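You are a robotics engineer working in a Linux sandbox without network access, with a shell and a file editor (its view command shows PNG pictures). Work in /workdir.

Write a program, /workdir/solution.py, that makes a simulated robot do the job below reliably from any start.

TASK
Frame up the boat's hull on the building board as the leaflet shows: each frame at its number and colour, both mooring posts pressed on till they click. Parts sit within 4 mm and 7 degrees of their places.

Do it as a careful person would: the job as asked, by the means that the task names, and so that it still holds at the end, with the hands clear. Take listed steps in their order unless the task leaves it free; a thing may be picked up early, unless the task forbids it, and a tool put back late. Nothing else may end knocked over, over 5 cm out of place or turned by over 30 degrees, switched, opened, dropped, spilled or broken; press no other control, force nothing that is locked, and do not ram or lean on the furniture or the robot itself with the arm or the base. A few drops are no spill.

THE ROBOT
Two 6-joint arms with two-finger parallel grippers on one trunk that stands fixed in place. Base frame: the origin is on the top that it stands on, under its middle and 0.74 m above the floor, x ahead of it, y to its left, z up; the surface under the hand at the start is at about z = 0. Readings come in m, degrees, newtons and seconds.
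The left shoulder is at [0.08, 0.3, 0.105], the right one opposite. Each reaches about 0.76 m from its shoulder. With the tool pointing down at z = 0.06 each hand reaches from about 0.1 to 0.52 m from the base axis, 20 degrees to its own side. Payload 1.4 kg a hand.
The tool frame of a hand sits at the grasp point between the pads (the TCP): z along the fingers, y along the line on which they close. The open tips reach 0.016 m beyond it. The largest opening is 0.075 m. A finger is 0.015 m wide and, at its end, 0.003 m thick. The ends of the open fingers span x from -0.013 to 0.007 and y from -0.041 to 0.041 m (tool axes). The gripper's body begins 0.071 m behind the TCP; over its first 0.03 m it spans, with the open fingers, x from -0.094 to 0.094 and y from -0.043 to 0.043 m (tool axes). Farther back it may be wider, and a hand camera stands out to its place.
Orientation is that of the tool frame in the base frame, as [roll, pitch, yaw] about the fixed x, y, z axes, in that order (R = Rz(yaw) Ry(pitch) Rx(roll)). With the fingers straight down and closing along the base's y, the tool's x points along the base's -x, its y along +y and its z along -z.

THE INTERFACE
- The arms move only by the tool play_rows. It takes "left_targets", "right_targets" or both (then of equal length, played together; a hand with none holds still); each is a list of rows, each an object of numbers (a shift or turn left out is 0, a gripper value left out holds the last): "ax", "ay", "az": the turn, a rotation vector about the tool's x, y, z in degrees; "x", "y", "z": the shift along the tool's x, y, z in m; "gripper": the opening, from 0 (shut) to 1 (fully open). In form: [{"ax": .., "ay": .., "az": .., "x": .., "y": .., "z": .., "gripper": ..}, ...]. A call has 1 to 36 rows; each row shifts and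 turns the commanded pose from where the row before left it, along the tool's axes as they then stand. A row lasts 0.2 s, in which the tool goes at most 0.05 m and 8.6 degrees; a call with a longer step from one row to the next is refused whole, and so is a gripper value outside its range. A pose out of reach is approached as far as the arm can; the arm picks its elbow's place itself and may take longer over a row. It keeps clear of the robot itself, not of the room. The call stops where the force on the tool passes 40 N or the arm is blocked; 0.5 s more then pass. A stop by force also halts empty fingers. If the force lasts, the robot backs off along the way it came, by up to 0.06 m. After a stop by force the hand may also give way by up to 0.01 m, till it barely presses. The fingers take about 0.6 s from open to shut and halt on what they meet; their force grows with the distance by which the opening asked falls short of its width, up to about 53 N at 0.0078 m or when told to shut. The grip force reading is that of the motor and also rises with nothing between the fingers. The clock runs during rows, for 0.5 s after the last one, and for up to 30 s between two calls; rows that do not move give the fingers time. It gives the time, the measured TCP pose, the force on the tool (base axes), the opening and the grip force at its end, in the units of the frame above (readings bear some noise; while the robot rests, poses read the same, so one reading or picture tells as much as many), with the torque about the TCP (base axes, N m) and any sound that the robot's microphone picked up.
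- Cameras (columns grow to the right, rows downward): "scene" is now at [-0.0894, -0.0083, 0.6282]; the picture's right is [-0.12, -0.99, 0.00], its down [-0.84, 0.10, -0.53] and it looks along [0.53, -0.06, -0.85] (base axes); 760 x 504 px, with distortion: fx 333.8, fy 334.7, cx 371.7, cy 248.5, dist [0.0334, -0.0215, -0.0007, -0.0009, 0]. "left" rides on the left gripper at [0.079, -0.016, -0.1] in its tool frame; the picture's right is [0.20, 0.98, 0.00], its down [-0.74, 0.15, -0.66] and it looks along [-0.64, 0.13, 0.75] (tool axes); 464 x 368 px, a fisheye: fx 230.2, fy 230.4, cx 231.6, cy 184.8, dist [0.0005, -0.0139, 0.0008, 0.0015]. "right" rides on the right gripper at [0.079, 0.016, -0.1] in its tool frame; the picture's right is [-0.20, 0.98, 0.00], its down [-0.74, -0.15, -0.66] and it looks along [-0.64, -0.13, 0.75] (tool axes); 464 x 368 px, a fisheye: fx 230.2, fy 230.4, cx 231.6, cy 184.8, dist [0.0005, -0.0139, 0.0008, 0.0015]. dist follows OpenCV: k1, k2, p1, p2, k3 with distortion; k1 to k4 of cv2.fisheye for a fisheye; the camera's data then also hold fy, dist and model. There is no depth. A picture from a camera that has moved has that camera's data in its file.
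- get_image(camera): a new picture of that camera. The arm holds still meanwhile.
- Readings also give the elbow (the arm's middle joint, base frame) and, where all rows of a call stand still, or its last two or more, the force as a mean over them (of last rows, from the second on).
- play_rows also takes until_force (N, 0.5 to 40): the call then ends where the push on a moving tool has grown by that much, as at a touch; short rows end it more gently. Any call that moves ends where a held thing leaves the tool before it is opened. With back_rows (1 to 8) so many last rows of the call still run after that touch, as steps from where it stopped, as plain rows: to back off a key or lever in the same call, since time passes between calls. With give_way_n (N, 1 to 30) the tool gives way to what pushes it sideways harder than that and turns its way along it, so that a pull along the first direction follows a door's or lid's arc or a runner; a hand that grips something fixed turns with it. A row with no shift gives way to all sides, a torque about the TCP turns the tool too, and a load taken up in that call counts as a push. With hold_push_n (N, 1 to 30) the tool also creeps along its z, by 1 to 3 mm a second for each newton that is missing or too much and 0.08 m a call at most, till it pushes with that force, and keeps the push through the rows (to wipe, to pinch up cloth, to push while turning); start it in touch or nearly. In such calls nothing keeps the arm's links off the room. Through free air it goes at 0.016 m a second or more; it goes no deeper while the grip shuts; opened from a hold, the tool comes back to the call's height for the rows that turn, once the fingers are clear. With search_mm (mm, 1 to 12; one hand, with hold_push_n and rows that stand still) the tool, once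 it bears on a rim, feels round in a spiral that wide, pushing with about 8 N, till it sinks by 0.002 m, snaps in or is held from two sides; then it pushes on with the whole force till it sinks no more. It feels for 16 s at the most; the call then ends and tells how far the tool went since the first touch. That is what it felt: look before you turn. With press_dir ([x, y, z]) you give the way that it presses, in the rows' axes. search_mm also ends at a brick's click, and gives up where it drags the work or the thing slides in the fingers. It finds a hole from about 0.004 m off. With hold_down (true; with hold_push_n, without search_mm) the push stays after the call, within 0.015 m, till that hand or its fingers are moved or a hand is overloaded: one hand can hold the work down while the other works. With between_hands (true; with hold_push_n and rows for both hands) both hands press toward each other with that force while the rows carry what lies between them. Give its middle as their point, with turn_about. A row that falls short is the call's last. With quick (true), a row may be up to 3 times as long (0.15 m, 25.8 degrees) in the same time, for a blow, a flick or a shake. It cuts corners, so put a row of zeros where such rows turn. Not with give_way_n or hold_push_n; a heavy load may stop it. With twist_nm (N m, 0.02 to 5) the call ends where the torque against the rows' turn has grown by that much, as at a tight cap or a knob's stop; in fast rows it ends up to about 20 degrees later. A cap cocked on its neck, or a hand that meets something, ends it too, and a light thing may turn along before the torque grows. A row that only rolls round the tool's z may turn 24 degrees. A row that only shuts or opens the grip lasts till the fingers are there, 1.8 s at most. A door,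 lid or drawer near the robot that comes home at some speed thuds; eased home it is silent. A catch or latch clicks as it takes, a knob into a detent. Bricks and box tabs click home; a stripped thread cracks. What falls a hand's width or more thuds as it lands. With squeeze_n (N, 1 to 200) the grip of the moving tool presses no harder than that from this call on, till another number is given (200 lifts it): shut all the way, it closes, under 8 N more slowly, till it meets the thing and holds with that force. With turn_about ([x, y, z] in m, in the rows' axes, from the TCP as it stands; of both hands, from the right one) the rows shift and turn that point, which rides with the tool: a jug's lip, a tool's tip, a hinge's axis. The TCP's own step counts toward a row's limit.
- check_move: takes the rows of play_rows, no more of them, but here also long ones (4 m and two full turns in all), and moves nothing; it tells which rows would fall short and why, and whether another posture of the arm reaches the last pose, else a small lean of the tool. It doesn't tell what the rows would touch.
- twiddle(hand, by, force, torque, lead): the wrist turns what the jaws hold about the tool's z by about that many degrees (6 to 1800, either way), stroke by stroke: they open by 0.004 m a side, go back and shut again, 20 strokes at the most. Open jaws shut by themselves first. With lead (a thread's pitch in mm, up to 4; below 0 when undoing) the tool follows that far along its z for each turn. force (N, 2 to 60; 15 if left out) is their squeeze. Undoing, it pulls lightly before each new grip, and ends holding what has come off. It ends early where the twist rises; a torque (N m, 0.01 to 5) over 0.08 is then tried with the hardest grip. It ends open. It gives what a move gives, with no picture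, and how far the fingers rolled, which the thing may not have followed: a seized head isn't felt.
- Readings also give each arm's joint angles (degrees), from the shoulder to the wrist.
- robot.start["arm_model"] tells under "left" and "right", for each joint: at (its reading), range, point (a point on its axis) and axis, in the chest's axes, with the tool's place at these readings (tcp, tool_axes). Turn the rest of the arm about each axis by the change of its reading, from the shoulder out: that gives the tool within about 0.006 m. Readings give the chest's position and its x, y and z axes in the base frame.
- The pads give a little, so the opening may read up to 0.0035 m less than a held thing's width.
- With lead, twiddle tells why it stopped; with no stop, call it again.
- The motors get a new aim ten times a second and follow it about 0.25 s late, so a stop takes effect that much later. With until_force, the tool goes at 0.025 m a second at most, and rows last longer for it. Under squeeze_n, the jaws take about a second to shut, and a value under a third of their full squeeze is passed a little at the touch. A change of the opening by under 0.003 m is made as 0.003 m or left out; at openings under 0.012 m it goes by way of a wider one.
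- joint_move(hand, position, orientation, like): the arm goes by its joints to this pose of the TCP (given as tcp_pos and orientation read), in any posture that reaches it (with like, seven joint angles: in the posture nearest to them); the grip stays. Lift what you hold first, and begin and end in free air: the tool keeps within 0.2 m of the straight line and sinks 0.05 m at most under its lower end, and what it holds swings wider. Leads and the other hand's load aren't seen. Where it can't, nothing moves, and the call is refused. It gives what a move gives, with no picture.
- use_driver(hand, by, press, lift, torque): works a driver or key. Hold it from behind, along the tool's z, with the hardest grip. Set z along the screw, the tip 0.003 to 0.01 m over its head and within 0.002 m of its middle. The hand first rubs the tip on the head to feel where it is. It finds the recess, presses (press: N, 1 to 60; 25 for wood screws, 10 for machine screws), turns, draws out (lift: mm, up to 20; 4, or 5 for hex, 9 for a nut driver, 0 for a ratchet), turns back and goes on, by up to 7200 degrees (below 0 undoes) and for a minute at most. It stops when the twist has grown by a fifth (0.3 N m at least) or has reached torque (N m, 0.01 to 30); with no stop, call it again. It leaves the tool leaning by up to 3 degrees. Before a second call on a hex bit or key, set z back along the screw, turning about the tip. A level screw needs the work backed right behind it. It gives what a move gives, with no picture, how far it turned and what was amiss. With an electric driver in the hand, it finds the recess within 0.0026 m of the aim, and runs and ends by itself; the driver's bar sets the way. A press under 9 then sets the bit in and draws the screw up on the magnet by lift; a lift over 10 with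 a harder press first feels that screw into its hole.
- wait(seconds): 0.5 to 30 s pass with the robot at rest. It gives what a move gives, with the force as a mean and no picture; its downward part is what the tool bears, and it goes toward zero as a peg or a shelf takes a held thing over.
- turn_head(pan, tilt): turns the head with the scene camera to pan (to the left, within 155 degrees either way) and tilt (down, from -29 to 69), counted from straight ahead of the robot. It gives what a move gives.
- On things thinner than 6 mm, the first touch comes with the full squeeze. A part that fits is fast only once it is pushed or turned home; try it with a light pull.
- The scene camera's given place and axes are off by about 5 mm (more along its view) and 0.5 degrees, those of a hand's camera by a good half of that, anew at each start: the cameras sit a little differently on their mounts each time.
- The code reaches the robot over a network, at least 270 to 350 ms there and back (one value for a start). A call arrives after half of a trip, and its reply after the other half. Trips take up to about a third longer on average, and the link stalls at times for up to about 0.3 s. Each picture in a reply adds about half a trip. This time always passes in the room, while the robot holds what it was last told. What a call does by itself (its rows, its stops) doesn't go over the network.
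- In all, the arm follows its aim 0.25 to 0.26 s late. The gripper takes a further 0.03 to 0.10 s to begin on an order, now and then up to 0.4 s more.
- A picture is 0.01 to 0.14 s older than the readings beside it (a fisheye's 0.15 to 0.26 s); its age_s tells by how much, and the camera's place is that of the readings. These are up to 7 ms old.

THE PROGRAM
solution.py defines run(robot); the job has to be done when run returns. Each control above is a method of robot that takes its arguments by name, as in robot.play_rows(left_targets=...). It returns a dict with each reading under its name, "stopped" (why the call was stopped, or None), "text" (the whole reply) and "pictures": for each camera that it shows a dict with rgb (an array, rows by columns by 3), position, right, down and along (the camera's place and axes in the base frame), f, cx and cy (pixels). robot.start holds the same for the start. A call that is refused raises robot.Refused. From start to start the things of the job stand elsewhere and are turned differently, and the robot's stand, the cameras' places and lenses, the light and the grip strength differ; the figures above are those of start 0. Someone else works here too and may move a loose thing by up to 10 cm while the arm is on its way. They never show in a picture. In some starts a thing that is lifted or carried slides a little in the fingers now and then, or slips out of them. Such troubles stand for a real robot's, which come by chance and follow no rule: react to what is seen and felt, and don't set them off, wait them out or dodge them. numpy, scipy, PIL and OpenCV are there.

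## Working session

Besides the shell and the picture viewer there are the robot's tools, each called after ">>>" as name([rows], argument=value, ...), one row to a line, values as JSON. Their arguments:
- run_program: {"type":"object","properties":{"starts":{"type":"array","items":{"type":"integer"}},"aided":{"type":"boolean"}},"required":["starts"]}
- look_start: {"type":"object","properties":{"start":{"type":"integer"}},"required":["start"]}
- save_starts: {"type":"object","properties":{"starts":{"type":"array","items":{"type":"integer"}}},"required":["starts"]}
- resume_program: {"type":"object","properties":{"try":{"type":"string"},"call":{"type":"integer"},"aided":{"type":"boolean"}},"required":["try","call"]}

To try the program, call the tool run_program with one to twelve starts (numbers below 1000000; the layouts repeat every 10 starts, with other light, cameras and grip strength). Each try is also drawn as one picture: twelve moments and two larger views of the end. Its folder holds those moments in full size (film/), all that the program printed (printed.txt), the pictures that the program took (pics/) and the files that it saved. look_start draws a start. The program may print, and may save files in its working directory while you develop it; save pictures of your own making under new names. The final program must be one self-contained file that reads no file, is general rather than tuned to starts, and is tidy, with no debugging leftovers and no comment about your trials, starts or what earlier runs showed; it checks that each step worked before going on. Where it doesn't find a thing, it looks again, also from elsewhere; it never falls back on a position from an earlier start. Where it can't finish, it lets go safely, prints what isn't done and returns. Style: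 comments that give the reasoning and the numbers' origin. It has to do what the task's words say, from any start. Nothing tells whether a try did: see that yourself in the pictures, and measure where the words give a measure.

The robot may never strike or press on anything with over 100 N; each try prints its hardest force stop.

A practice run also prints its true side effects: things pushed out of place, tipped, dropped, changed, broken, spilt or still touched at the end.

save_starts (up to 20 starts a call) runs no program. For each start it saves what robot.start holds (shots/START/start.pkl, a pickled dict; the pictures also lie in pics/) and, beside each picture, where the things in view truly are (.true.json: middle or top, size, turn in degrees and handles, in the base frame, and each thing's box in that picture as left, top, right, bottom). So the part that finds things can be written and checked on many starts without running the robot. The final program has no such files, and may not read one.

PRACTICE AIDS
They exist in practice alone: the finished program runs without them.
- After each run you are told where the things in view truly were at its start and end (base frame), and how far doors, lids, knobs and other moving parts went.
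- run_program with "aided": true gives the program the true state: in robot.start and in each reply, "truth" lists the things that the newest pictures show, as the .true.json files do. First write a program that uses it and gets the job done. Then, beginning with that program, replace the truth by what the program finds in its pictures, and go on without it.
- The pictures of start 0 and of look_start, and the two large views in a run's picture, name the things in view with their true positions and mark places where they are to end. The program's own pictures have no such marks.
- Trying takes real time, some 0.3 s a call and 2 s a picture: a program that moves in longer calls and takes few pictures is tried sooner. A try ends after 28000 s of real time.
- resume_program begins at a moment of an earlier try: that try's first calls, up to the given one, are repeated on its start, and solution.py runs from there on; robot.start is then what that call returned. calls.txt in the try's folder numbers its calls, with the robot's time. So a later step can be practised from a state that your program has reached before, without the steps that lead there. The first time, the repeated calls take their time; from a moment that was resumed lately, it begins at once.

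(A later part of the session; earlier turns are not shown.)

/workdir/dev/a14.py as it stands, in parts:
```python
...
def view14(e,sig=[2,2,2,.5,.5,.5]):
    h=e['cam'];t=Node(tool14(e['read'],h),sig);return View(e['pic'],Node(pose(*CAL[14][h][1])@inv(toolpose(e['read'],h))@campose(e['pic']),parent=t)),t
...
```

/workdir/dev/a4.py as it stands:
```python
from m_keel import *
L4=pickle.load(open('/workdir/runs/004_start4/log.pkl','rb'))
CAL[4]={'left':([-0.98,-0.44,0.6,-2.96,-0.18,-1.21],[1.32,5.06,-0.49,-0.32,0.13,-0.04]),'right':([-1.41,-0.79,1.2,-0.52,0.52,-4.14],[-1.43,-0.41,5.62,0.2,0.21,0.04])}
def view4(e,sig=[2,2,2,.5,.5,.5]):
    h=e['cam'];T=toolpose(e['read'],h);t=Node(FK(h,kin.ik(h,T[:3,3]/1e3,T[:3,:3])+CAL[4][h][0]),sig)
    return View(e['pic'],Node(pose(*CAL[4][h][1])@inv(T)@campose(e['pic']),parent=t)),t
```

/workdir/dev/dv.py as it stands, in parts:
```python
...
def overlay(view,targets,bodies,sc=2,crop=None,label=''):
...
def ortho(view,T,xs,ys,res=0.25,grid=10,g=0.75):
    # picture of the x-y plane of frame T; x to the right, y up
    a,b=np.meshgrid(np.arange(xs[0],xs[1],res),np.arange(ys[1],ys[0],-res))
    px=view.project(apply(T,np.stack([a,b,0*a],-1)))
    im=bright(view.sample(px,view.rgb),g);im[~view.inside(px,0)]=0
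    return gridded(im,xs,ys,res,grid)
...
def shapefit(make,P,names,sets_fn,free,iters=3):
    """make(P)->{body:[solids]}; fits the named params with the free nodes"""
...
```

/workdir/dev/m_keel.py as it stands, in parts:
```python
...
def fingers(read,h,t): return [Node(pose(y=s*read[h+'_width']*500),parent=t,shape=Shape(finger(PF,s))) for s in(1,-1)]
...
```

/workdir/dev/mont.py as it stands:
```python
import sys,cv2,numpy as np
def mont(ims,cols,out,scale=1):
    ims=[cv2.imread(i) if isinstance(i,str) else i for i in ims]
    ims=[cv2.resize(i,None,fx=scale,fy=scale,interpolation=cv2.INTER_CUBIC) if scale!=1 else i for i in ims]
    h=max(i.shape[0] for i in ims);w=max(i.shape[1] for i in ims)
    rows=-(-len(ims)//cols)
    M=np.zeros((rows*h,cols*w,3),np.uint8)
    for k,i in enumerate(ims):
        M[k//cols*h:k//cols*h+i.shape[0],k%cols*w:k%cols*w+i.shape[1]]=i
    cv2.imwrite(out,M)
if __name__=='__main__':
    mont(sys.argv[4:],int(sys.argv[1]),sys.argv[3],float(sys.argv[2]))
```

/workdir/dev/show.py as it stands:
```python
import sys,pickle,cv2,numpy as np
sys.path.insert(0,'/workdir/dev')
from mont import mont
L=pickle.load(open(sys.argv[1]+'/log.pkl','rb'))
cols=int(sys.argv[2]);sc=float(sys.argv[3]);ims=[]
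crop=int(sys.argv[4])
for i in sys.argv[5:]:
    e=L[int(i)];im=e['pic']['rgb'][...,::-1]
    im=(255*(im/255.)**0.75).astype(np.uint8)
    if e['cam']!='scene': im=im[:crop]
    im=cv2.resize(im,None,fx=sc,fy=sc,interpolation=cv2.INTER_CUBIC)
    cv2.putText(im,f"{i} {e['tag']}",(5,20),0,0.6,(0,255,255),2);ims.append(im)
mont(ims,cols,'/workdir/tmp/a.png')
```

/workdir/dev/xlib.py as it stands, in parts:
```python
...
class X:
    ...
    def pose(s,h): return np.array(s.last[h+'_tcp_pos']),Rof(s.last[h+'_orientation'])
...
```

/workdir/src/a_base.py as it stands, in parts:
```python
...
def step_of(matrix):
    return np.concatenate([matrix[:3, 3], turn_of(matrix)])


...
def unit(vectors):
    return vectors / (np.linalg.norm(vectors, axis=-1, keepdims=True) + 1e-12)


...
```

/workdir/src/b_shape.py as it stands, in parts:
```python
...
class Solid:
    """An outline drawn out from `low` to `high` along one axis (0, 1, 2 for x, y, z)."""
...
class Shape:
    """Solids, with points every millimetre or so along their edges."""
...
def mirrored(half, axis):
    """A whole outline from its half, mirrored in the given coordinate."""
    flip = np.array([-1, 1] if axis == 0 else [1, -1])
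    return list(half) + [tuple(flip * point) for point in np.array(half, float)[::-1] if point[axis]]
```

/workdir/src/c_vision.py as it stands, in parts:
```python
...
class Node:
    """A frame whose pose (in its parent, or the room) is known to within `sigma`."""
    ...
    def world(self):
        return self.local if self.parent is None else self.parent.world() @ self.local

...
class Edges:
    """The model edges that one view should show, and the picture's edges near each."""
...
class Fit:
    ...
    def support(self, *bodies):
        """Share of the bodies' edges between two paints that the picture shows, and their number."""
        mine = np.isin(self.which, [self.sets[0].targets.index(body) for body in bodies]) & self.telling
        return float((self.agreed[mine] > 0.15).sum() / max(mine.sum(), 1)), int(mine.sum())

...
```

View /workdir/tmp/a.png

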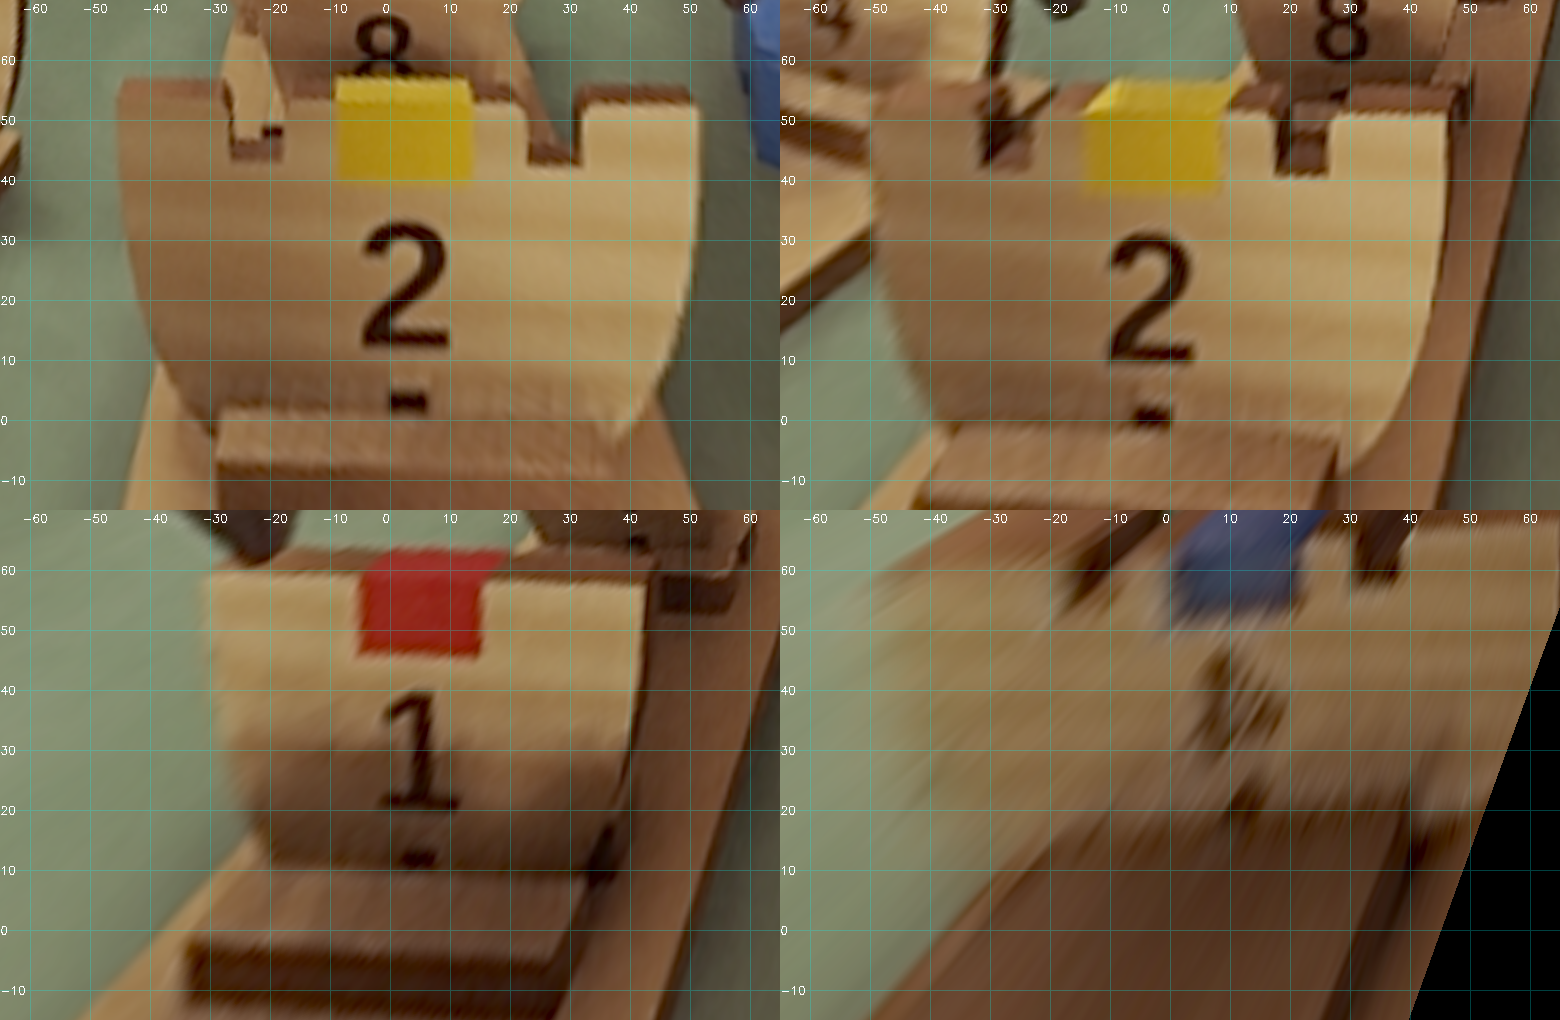

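```bash
cd /workdir/dev; cat > m_frame.py <<'E'
from a4 import *
WID=[78,94,106,114,110,100,86,66]
PR=dict(a0=50,a1=72,a2=84,a3=93,a4=98.5,H=60,pw=11,ph=47,nx=24,nw=4.4,nz=50,sw=3.3,sz=13,t=2,
  bx=45,by0=-20,by1=158,bh=10,rl=30,ri=2.6,ro=9,rh=20)
def frame(P,k):
    g=type('P',(),P);w=WID[k]/200
    h=[(g.sw,g.sz),(g.sw,0),(g.a0*w,0),(g.a1*w,8),(g.a2*w,17),(g.a3*w,29),(g.a4*w,44),(100*w,g.H)]
    if 0<k<7: h+=[(g.nx+g.nw,g.H),(g.nx+g.nw,g.nz),(g.nx-g.nw,g.nz),(g.nx-g.nw,g.H)]
    return [Solid(mirrored(h,0),1,-g.t,g.t,'wood'),box((-g.pw,g.pw),(-g.t-.1,g.t+.1),(g.ph,g.H+.1),COL[k])]
def rack(P):
    g=type('P',(),P)
    return [box((-g.bx,g.bx),(g.by0,g.by1),(0,g.bh),'wood')]+[box((-g.rl,g.rl),(46*k+s*g.ri,46*k+s*g.ro),(g.bh,g.rh),'wood') for k in range(4) for s in(1,-1)]
if __name__=='__main__':
    R=[Node(pose(182,-176,0,az=-96),[.5,.5,.01,.01,.01,.3],shape=Shape(rack(PR))),Node(pose(278,-333,0,az=-87),[.5,.5,.01,.01,.01,.3],shape=Shape(rack(PR)))]
    F={}
    for r,ks in zip(R,([4,0,6,3],[1,7,2,5])):
        for j,k in enumerate(ks): F[k]=Node(pose(0,46*j,10),[.5,.3,.01,.5,.3,.3],parent=r,shape=Shape(frame(PR,k)))
    T=R+list(F.values());views=[];tools=[];fs=[]
    for i in range(47,59):
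        v,t=view4(L4[i],[5,5,5,1.5,1.5,1.5]);views.append(v);tools.append(t);fs.append(fingers(L4[i]['read'],'right',t))
        for r in(20,10): f=fit([v],list(F.values()),T+fs[-1],[t],reach=r,tries=5)
        print(i,step_of(inv(t.prior)@t.local),f.support(*F.values()))
    def mk(P): return {**{r:rack(P) for r in R},**{n:frame(P,k) for k,n in F.items()}}
    for rep in range(2): shapefit(mk,PR,[k for k in PR if k not in('H',)],lambda:[Edges(v,T,T+f,8-3*rep) for v,f in zip(views,fs)],tools+T,4)
    for n in T: print(step_of(inv(n.prior)@n.local))
    mont([overlay(views[i],T,T+fs[i],1.7,230) for i in (1,2,4,6,7,10)],2,'../tmp/a.png')
E
python3 m_frame.py
```

```text
47 [-4.5   2.22 -2.08 -0.71 -0.78 -1.21] (0.9041533546325878, 313)
48 [-4.38  2.34 -2.13 -1.23 -0.72 -1.28] (0.884272997032641, 337)
49 [-4.18 -3.12 -2.9   0.29 -0.63 -1.15] (0.8892508143322475, 307)
50 [-3.24 -5.29 -2.27 -0.15 -0.29 -1.63] (0.8503649635036497, 274)
51 [-5.19 -1.37 -1.99 -0.82 -0.86 -1.23] (0.8666666666666667, 345)
52 [-1.77  3.39 -4.02 -1.26 -0.1  -1.06] (0.9037656903765691, 239)
53 [ 1.07  2.91 -4.03 -0.89  0.76 -0.93] (0.9490909090909091, 275)
54 [ 0.17  2.62 -2.57 -0.01 -0.52 -1.05] (0.9468085106382979, 376)
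55 [-4.49  2.11 -1.79  0.25  0.14 -0.92] (0.8996655518394648, 299)
56 [-4.27  1.44 -2.08 -0.55  0.44 -1.21] (0.8655737704918033, 305)
57 [-2.36  3.6  -3.15 -0.53 -0.2  -1.53] (0.927461139896373, 386)
58 [-3.22 -2.91 -1.42 -0.06  0.29 -1.11] (0.9193548387096774, 248)
a0=55.17(1.12), a1=77.65(0.42), a2=87.03(0.28), a3=95.18(0.19), a4=98.82(0.16), pw=11.07(0.06), ph=46.89(0.08), nx=24.00(0.05), nw=4.95(0.05), nz=49.93(0.08), sw=3.17(0.25), sz=14.04(0.40), t=2.03(0.02), bx=44.81(0.04), by0=-15.85(0.07), by1=153.54(0.13), bh=9.60(0.08), rl=29.74(0.07), ri=2.50(0.05), ro=8.24(0.04), rh=20.48(0.10)
a0=54.79(1.11), a1=77.93(0.41), a2=86.92(0.28), a3=95.26(0.20), a4=98.84(0.16), pw=11.06(0.06), ph=46.89(0.08), nx=24.00(0.05), nw=4.95(0.05), nz=49.91(0.08), sw=3.07(0.25), sz=13.89(0.38), t=2.03(0.02), bx=44.81(0.04), by0=-15.86(0.07), by1=153.54(0.13), bh=9.60(0.08), rl=29.74(0.07), ri=2.50(0.05), ro=8.24(0.04), rh=20.47(0.10)
[ 0.1   0.34  0.   -0.   -0.   -0.04]
[ 0.12 -0.52 -0.    0.    0.   -0.26]
[ 0.27  0.07 -0.    0.24 -0.    0.06]
[ 0.13  0.19  0.    0.24 -0.15  0.1 ]
[ 0.17  0.02  0.   -0.04 -0.1  -0.2 ]
[ 0.39 -0.27 -0.   -0.32 -0.1  -0.04]
[ 0.08  0.16  0.    0.19 -0.14 -0.08]
[ 0.05  0.31 -0.    0.25  0.03  0.02]
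[-0.14 -0.4  -0.   -0.41  0.1  -0.06]
[-0.03  0.2   0.    0.18  0.12 -0.07]
```

View /workdir/tmp/a.png

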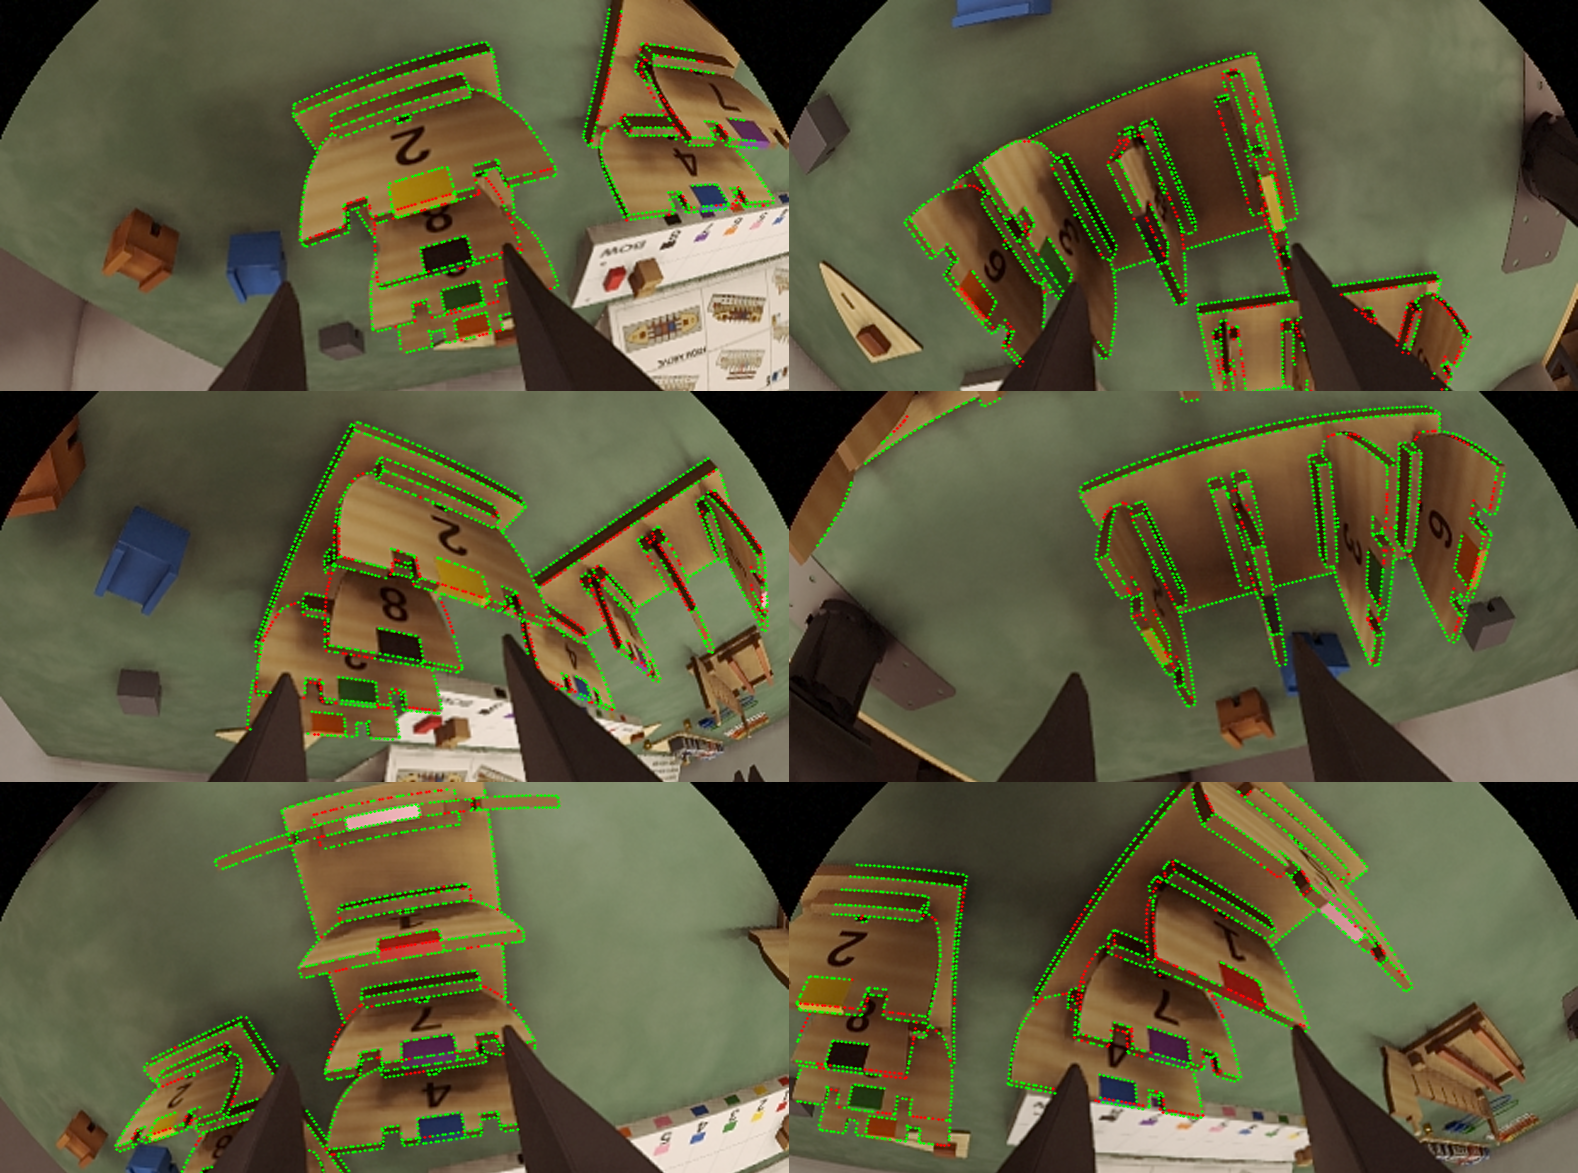

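```bash
cd /workdir/dev
cat > t8.py <<'E'
from a4 import *
def crop(v,P,half=30,n=380):
    eye=v.node.world()[:3,3];z=unit(np.array(P,float)-eye);x=unit(np.cross(z,UP));y=np.cross(x,z)
    T=np.eye(4);T[:3,:3]=np.stack([x,y,-z],1);T[:3,3]=P
    return ortho(v,T,(-half,half),(-half,half),2*half/n,0,0.55)
if __name__=='__main__':
    ims=[]
    for P,idx in (((300,-508,16),[36,37,38,39,51,53]),((356,-450,16),[40,41,42,43,51,53]),((515,-454,12),[44,45,46,53])):
        for i in idx:
            im=crop(view4(L4[i])[0],P,36);cv2.putText(im,str(i),(5,20),0,0.6,(0,255,255),2);ims.append(im)
    mont(ims,4,'../tmp/a.png')
E
python3 t8.py
```

```text
(no output)
```

View /workdir/tmp/a.png

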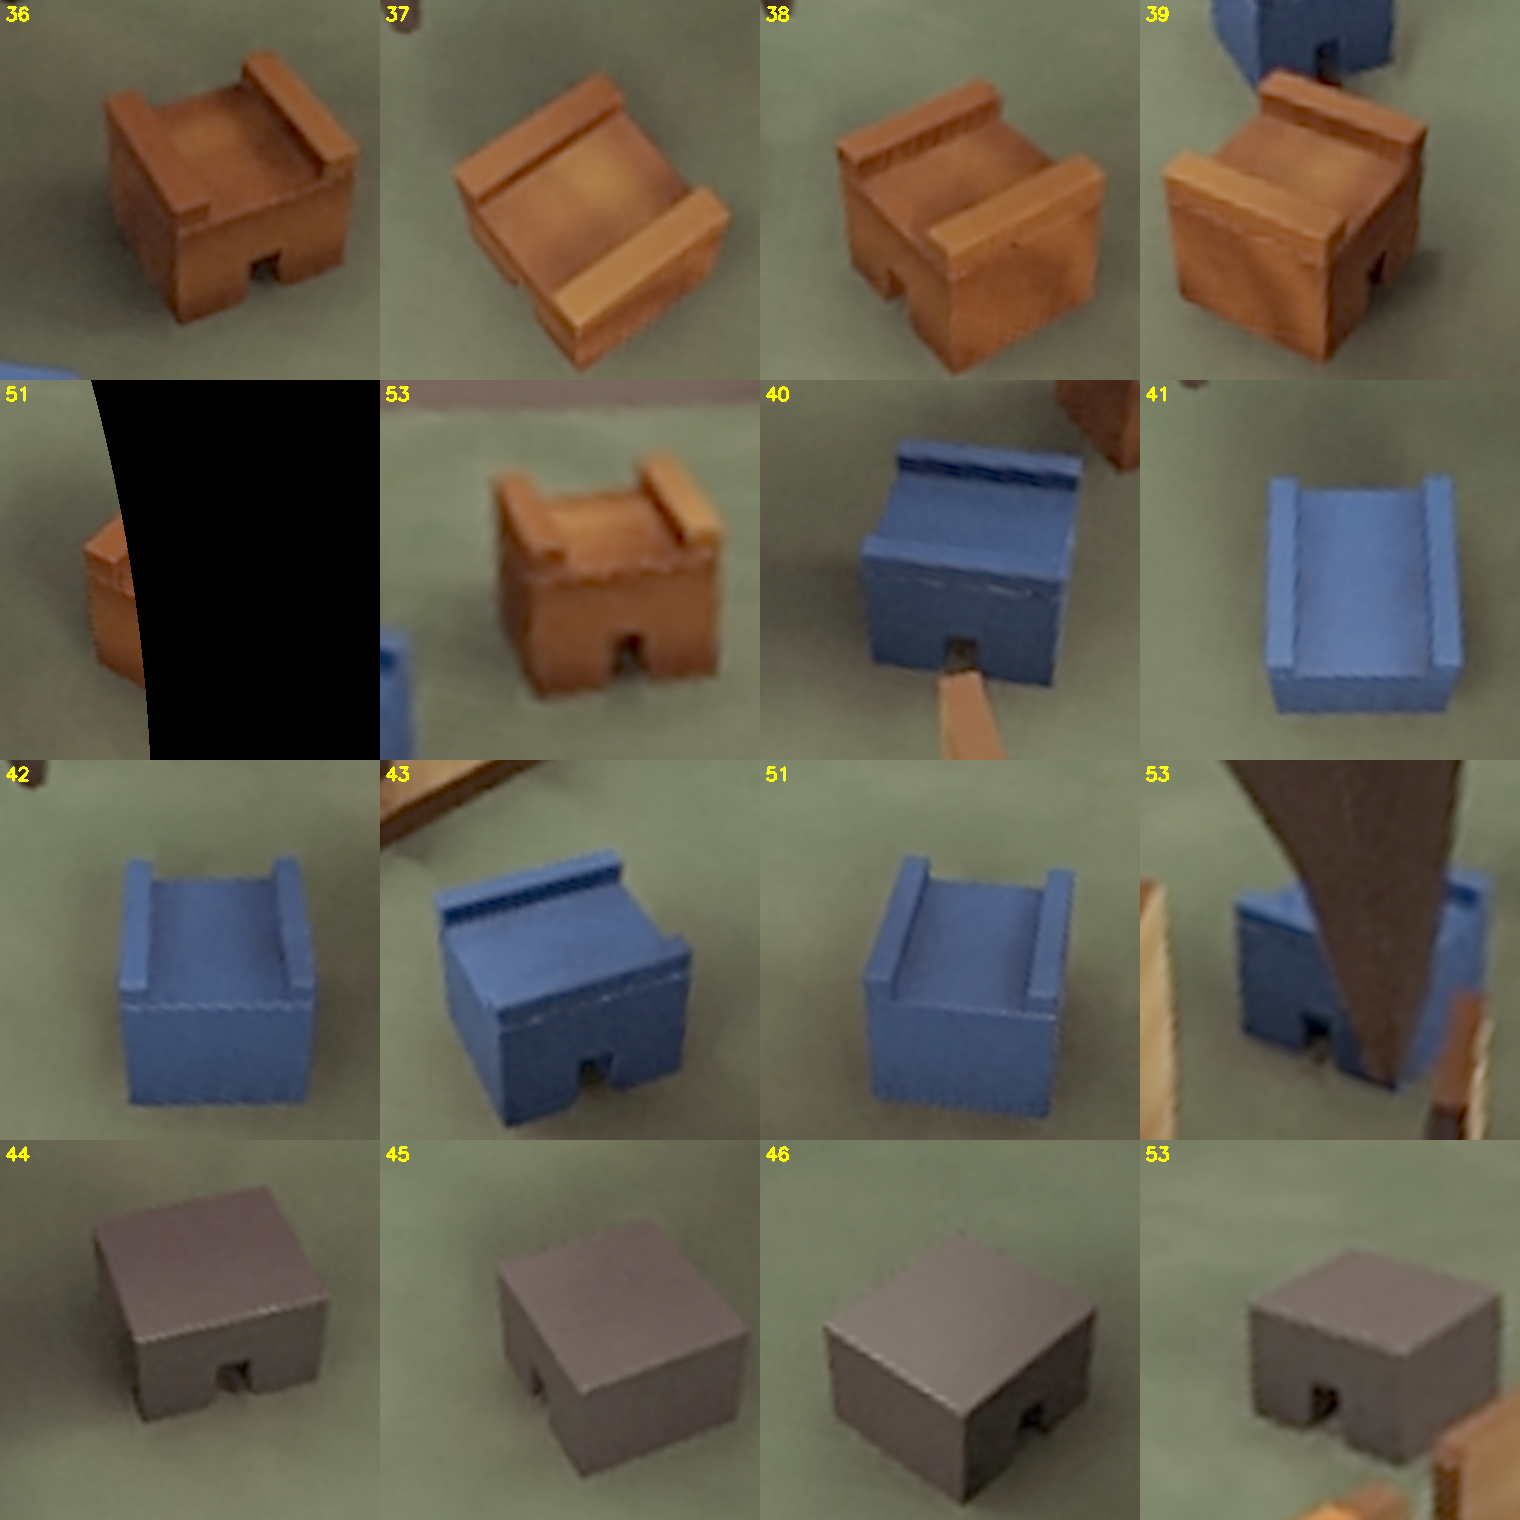

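```bash
cd /workdir/dev; cat > m_bed.py <<'E'
from a4 import *
PD=dict(l=16.5,w=18,sw=3.3,sz=8,hm=28,Hm=32,rm=12,hs=27,Hs=31,rs=12.5,hb=24)
def bed(P,k):
    g=type('P',(),P);h=[g.hm,g.hs,g.hb][k];c=['copper','navy','lead'][k]
    S=[Solid(mirrored([(g.sw,g.sz),(g.sw,0),(g.w,0),(g.w,h)],0),0,-g.l,g.l,c)]
    if k==0: S+=[box((-g.l,g.l),(s*g.rm,s*g.w),(h,g.Hm),c) for s in(1,-1)]
    if k==1: S+=[box((s*g.rs,s*g.l),(-g.w,g.w),(h,g.Hs),c) for s in(1,-1)]
    return S
if __name__=='__main__':
    T=[Node(pose(x,y,0,az=a),[1,1,.01,.01,.01,.5],shape=Shape(bed(PD,k))) for k,(x,y,a) in enumerate(((300,-508,-77),(356,-450,-111),(515,-454,-84)))]
    views=[];tools=[];fs=[]
    for i in range(36,47):
        v,t=view4(L4[i],[5,5,5,1.,1.,1.]);views.append(v);tools.append(t);fs.append(fingers(L4[i]['read'],'right',t))
        for r in(20,10): f=fit([v],T,T+fs[-1],[t],reach=r,tries=5)
        print(i,step_of(inv(t.prior)@t.local),f.support(*T))
    for rep in range(2): shapefit(lambda P:{n:bed(P,k) for k,n in enumerate(T)},PD,[k for k in PD if k not in('w',)],lambda:[Edges(v,T,T+f,8-3*rep) for v,f in zip(views,fs)],tools+T,4)
    mont([overlay(views[i],T,T+fs[i],1.7,150) for i in (0,2,4,7,8,10)],2,'../tmp/b.png')
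E
python3 m_bed.py
cat > t9.py <<'E'
from t8 import *
ims=[]
for L,vw,P,idx in ((L4,view4,(614,-318,0),[33,34,35]),(L6,view14,(493,331,0),[14,15,16])):
    for i in idx:
        v=vw(L[i])[0];im=ortho(v,pose(P[0],P[1],3,az=-91 if L is L4 else -125),(-66,66),(-60,60),0.25,10,0.7);ims.append(im)
for L,vw,P,idx in ((L4,view4,(614,-318,8),[33,34,35]),(L6,view14,(493,331,8),[14,15,17])):
    for i in idx: ims.append(crop(vw(L[i])[0],P,66,528)[84:444])
mont(ims[:6],3,'../tmp/a.png');mont(ims[6:],3,'../tmp/c.png')
E
python3 t9.py
```

```text
36 [ 2.03  5.61 -5.66 -1.11  0.73 -1.37] (0.96875, 128)
37 [-6.05  2.05 -2.5  -1.11 -0.16 -1.03] (0.9863945578231292, 147)
38 [-5.51  1.22 -2.85 -1.54  0.08 -0.55] (1.0, 161)
39 [-3.59 -5.69 -2.42 -0.2  -0.5  -1.3 ] (0.9290780141843972, 141)
40 [ 3.12  3.55 -4.66 -0.96  0.41 -0.77] (0.9700598802395209, 167)
41 [-5.42  5.46 -2.83 -0.64  0.29 -1.14] (0.9583333333333334, 144)
42 [-4.13  3.62 -4.02 -0.95 -0.03 -0.58] (0.9806451612903225, 155)
43 [-5.1  -3.04 -2.3  -0.89 -0.65 -0.97] (0.9411764705882353, 153)
44 [ 6.17  1.76 -4.17 -0.82  0.8  -0.8 ] (0.8928571428571429, 140)
45 [-2.32  7.89 -1.38 -0.82  0.53 -0.73] (0.967741935483871, 62)
46 [-6.87  1.17  1.45 -0.81 -0.26 -0.82] (0.9523809523809523, 63)
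l=16.49(0.05), sw=3.84(0.14), sz=11.92(0.52), hm=25.74(0.21), Hm=31.58(0.21), rm=11.25(0.08), hs=25.65(0.19), Hs=30.65(0.19), rs=11.99(0.08), hb=23.32(0.22)
l=16.49(0.05), sw=3.88(0.14), sz=11.92(0.52), hm=25.74(0.21), Hm=31.60(0.21), rm=11.26(0.08), hs=25.66(0.19), Hs=30.65(0.19), rs=11.98(0.08), hb=23.32(0.23)
```

View /workdir/tmp/a.png

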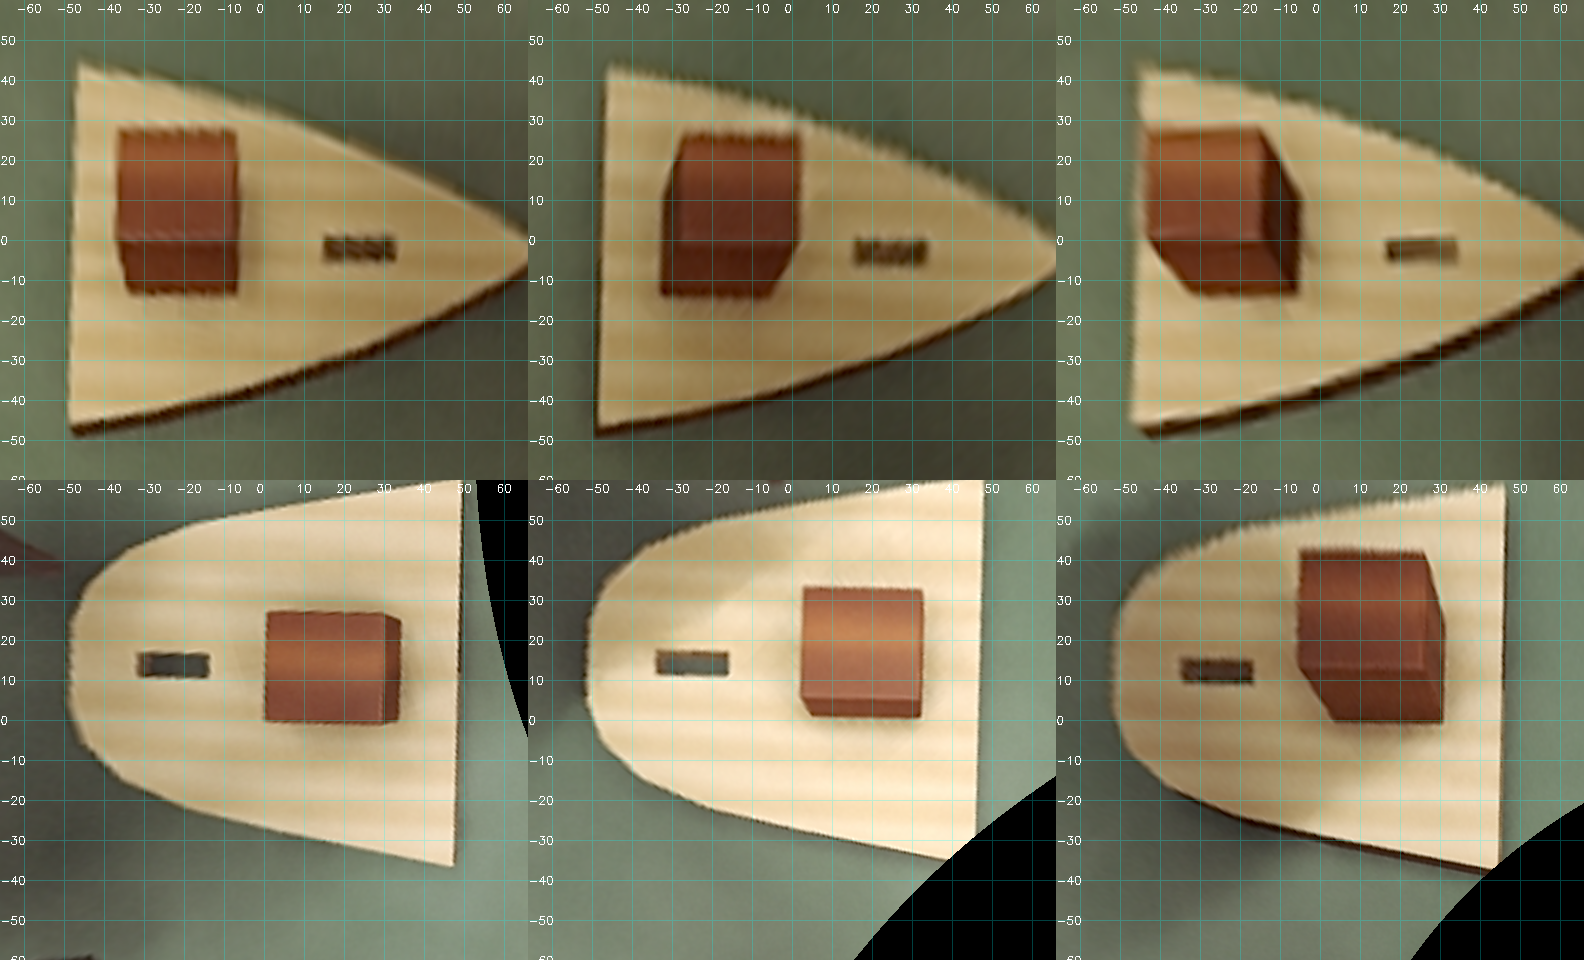

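View /workdir/tmp/c.png

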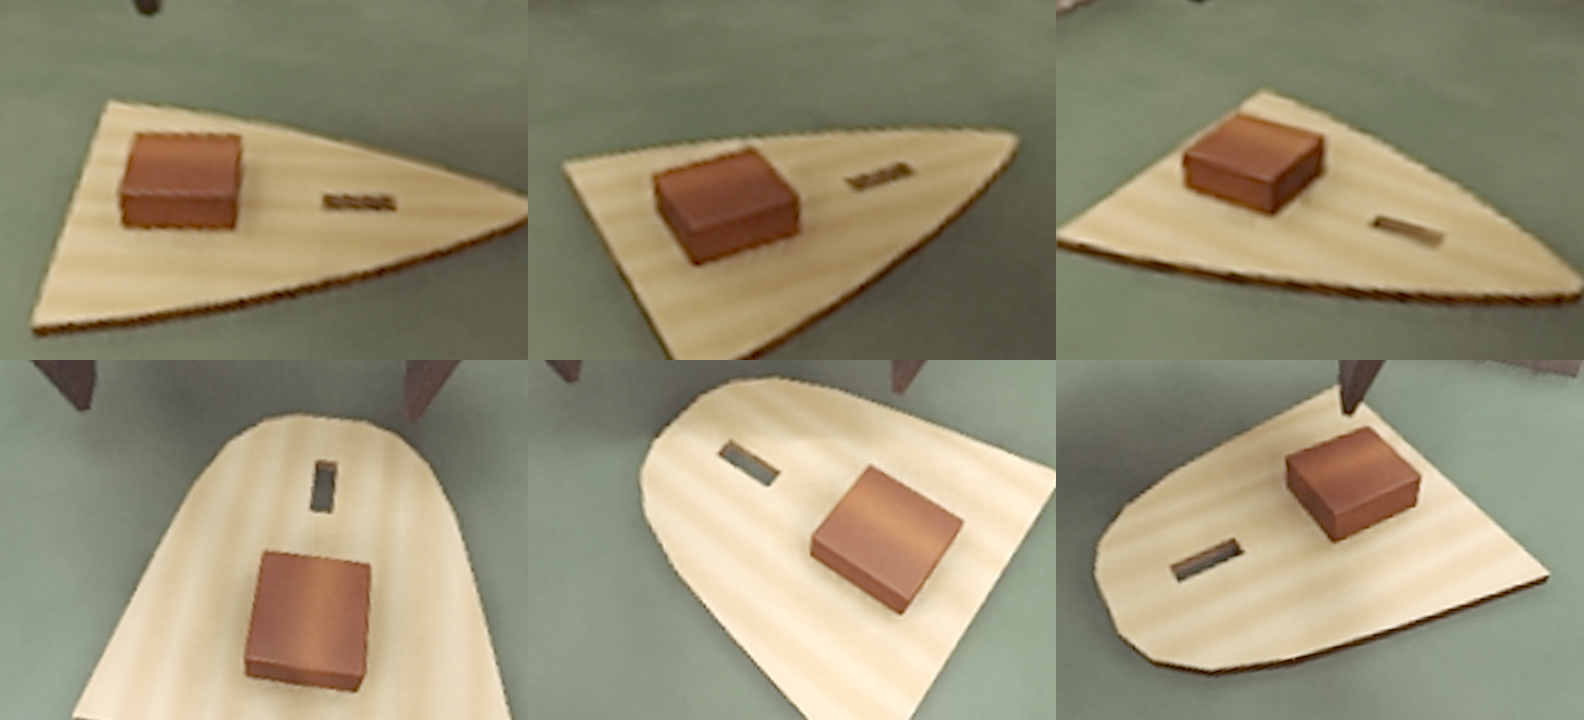

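```bash
cd /workdir/dev; cat > m_deck.py <<'E'
from t8 import *
PE=dict(t=3,sl=9.3,sw=3.2,b0=30,b1=56,bw=12,bh=16,e=72,f0=45,f1=38,f2=29,f3=17,f4=9,f5=2,ft=43,a0=49,a1=41,a2=36,a3=29,a4=20,a5=7,at=26)
def deck(P,k):
    g=type('P',(),P)
    if k==0: h=[(-g.e,g.f0),(-42,g.f1),(-15,g.f2),(12,g.f3),(30,g.f4),(g.ft,g.f5)];s=-1
    else: h=[(g.e,g.a0),(30,g.a1),(6,g.a2),(-12,g.a3),(-22,g.a4),(-g.at,g.a5)];s=1
    return [Solid(mirrored(h,1),2,0,g.t,'deck'),box((s*g.b0,s*g.b1),(-g.bw,g.bw),(g.t,g.bh),'cedar'),box((-g.sl,g.sl),(-g.sw,g.sw),(g.t-.5,g.t+.05),'lead')]
if __name__=='__main__':
    T=[Node(pose(614,-318,0,az=-91)@pose(24,-2),[3,3,.01,.01,.01,.5],shape=Shape(deck(PE,0))),Node(pose(493,331,0,az=-125)@pose(-24,13),[3,3,.01,.01,.01,.5],shape=Shape(deck(PE,1)))]
    views=[];tools=[];fs=[]
    for vw,e in [(view4,L4[i]) for i in(33,34,35)]+[(view14,L6[i]) for i in(14,15,16,17)]+[(view14,L5[i]) for i in(66,67)]:
        v,t=vw(e,[4,4,4,.7,.7,.7]);views.append(v);tools.append(t);fs.append(fingers(e['read'],e['cam'],t))
        for r in(20,10): f=fit([v],T,T+fs[-1],[t],reach=r,tries=5)
        print(step_of(inv(t.prior)@t.local),f.support(*T))
    for rep in range(2): shapefit(lambda P:{n:deck(P,k) for k,n in enumerate(T)},PE,[k for k in PE if k not in('a0','f0','bh')],lambda:[Edges(v,T,T+f,8-3*rep) for v,f in zip(views,fs)],tools+T,4)
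    ims=[overlay(views[i],T,T+fs[i],1.7,170) for i in (0,3,6,7)]
    mont(ims,2,'../tmp/b.png')
    ims=[]
    for i in (18,19,20):
        for P in ((509,439,11),(397,413,11)): ims.append(crop(view14(L6[i])[0],P,26,260))
    mont(ims,6,'../tmp/c.png')
    a,b=cv2.imread('../tmp/b.png'),cv2.imread('../tmp/c.png');w=min(a.shape[1],b.shape[1]);cv2.imwrite('../tmp/a.png',np.vstack([a[:,:w],b[:,:w]]))
E
python3 m_deck.py
```

```text
[-2.89 -1.49  3.05 -0.85  0.72 -0.56] (0.782312925170068, 147)
[-4.07 -0.84  0.29 -0.62  1.48 -0.8 ] (0.9626865671641791, 134)
[-1.33 -0.35  1.86 -0.78  0.23  0.17] (0.6771653543307087, 127)
[-0.71  0.17 -0.4  -0.62  0.09 -1.19] (0.963265306122449, 245)
[ 0.84 -0.07 -0.03 -0.09  0.82 -1.14] (0.9863636363636363, 220)
[-0.46 -1.78 -0.92  0.48  0.85 -0.21] (0.8398058252427184, 206)
[-0.44 -0.64 -0.03  0.36  0.14 -0.84] (0.8564814814814815, 216)
[-0.5  -2.62 -0.68 -0.81  1.59 -0.68] (0.7605633802816901, 213)
[-1.26  1.15  3.14 -1.35  0.2  -0.4 ] (0.645933014354067, 209)
t=4.48(0.09), sl=8.60(0.37), sw=3.08(0.15), b0=30.94(0.32), b1=58.53(0.35), bw=12.82(0.07), e=72.64(0.36), f1=38.92(0.30), f2=30.52(0.28), f3=19.75(0.28), f4=10.63(0.36), f5=1.61(0.43), ft=42.99(0.53), a1=41.35(0.18), a2=36.26(0.18), a3=28.99(0.26), a4=19.76(0.50), a5=10.43(0.79), at=25.82(0.34)
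t=4.46(0.09), sl=8.58(0.36), sw=3.08(0.15), b0=31.02(0.32), b1=58.63(0.35), bw=12.83(0.07), e=72.73(0.36), f1=38.93(0.30), f2=30.52(0.28), f3=19.73(0.28), f4=10.60(0.36), f5=1.62(0.43), ft=42.87(0.51), a1=41.33(0.18), a2=36.26(0.18), a3=29.01(0.26), a4=19.70(0.50), a5=10.45(0.77), at=25.80(0.34)
```

View /workdir/tmp/a.png

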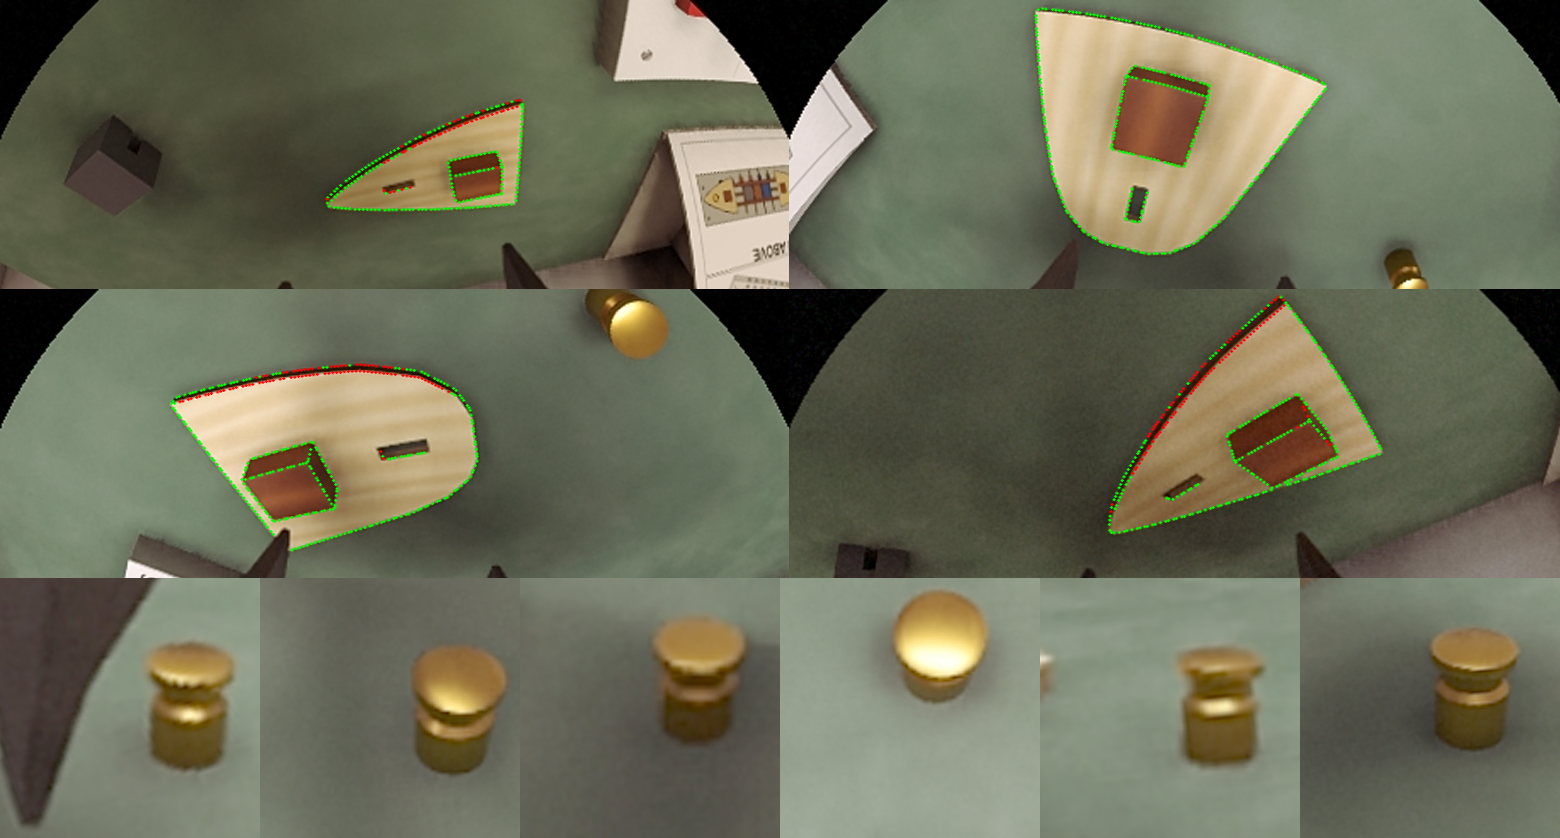

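```bash
cd /workdir/dev
cd ..; python3 dev/show.py runs/006_start14 2 1.7 368 31 32; cp tmp/a.png tmp/b.png;  python3 dev/show.py runs/005_start14 2 1.7 368 64 65; python3 -c "
import cv2,numpy as np
cv2.imwrite('tmp/a.png',np.vstack([cv2.imread('tmp/b.png'),cv2.imread('tmp/a.png')]))"
```

```text
(no output)
```

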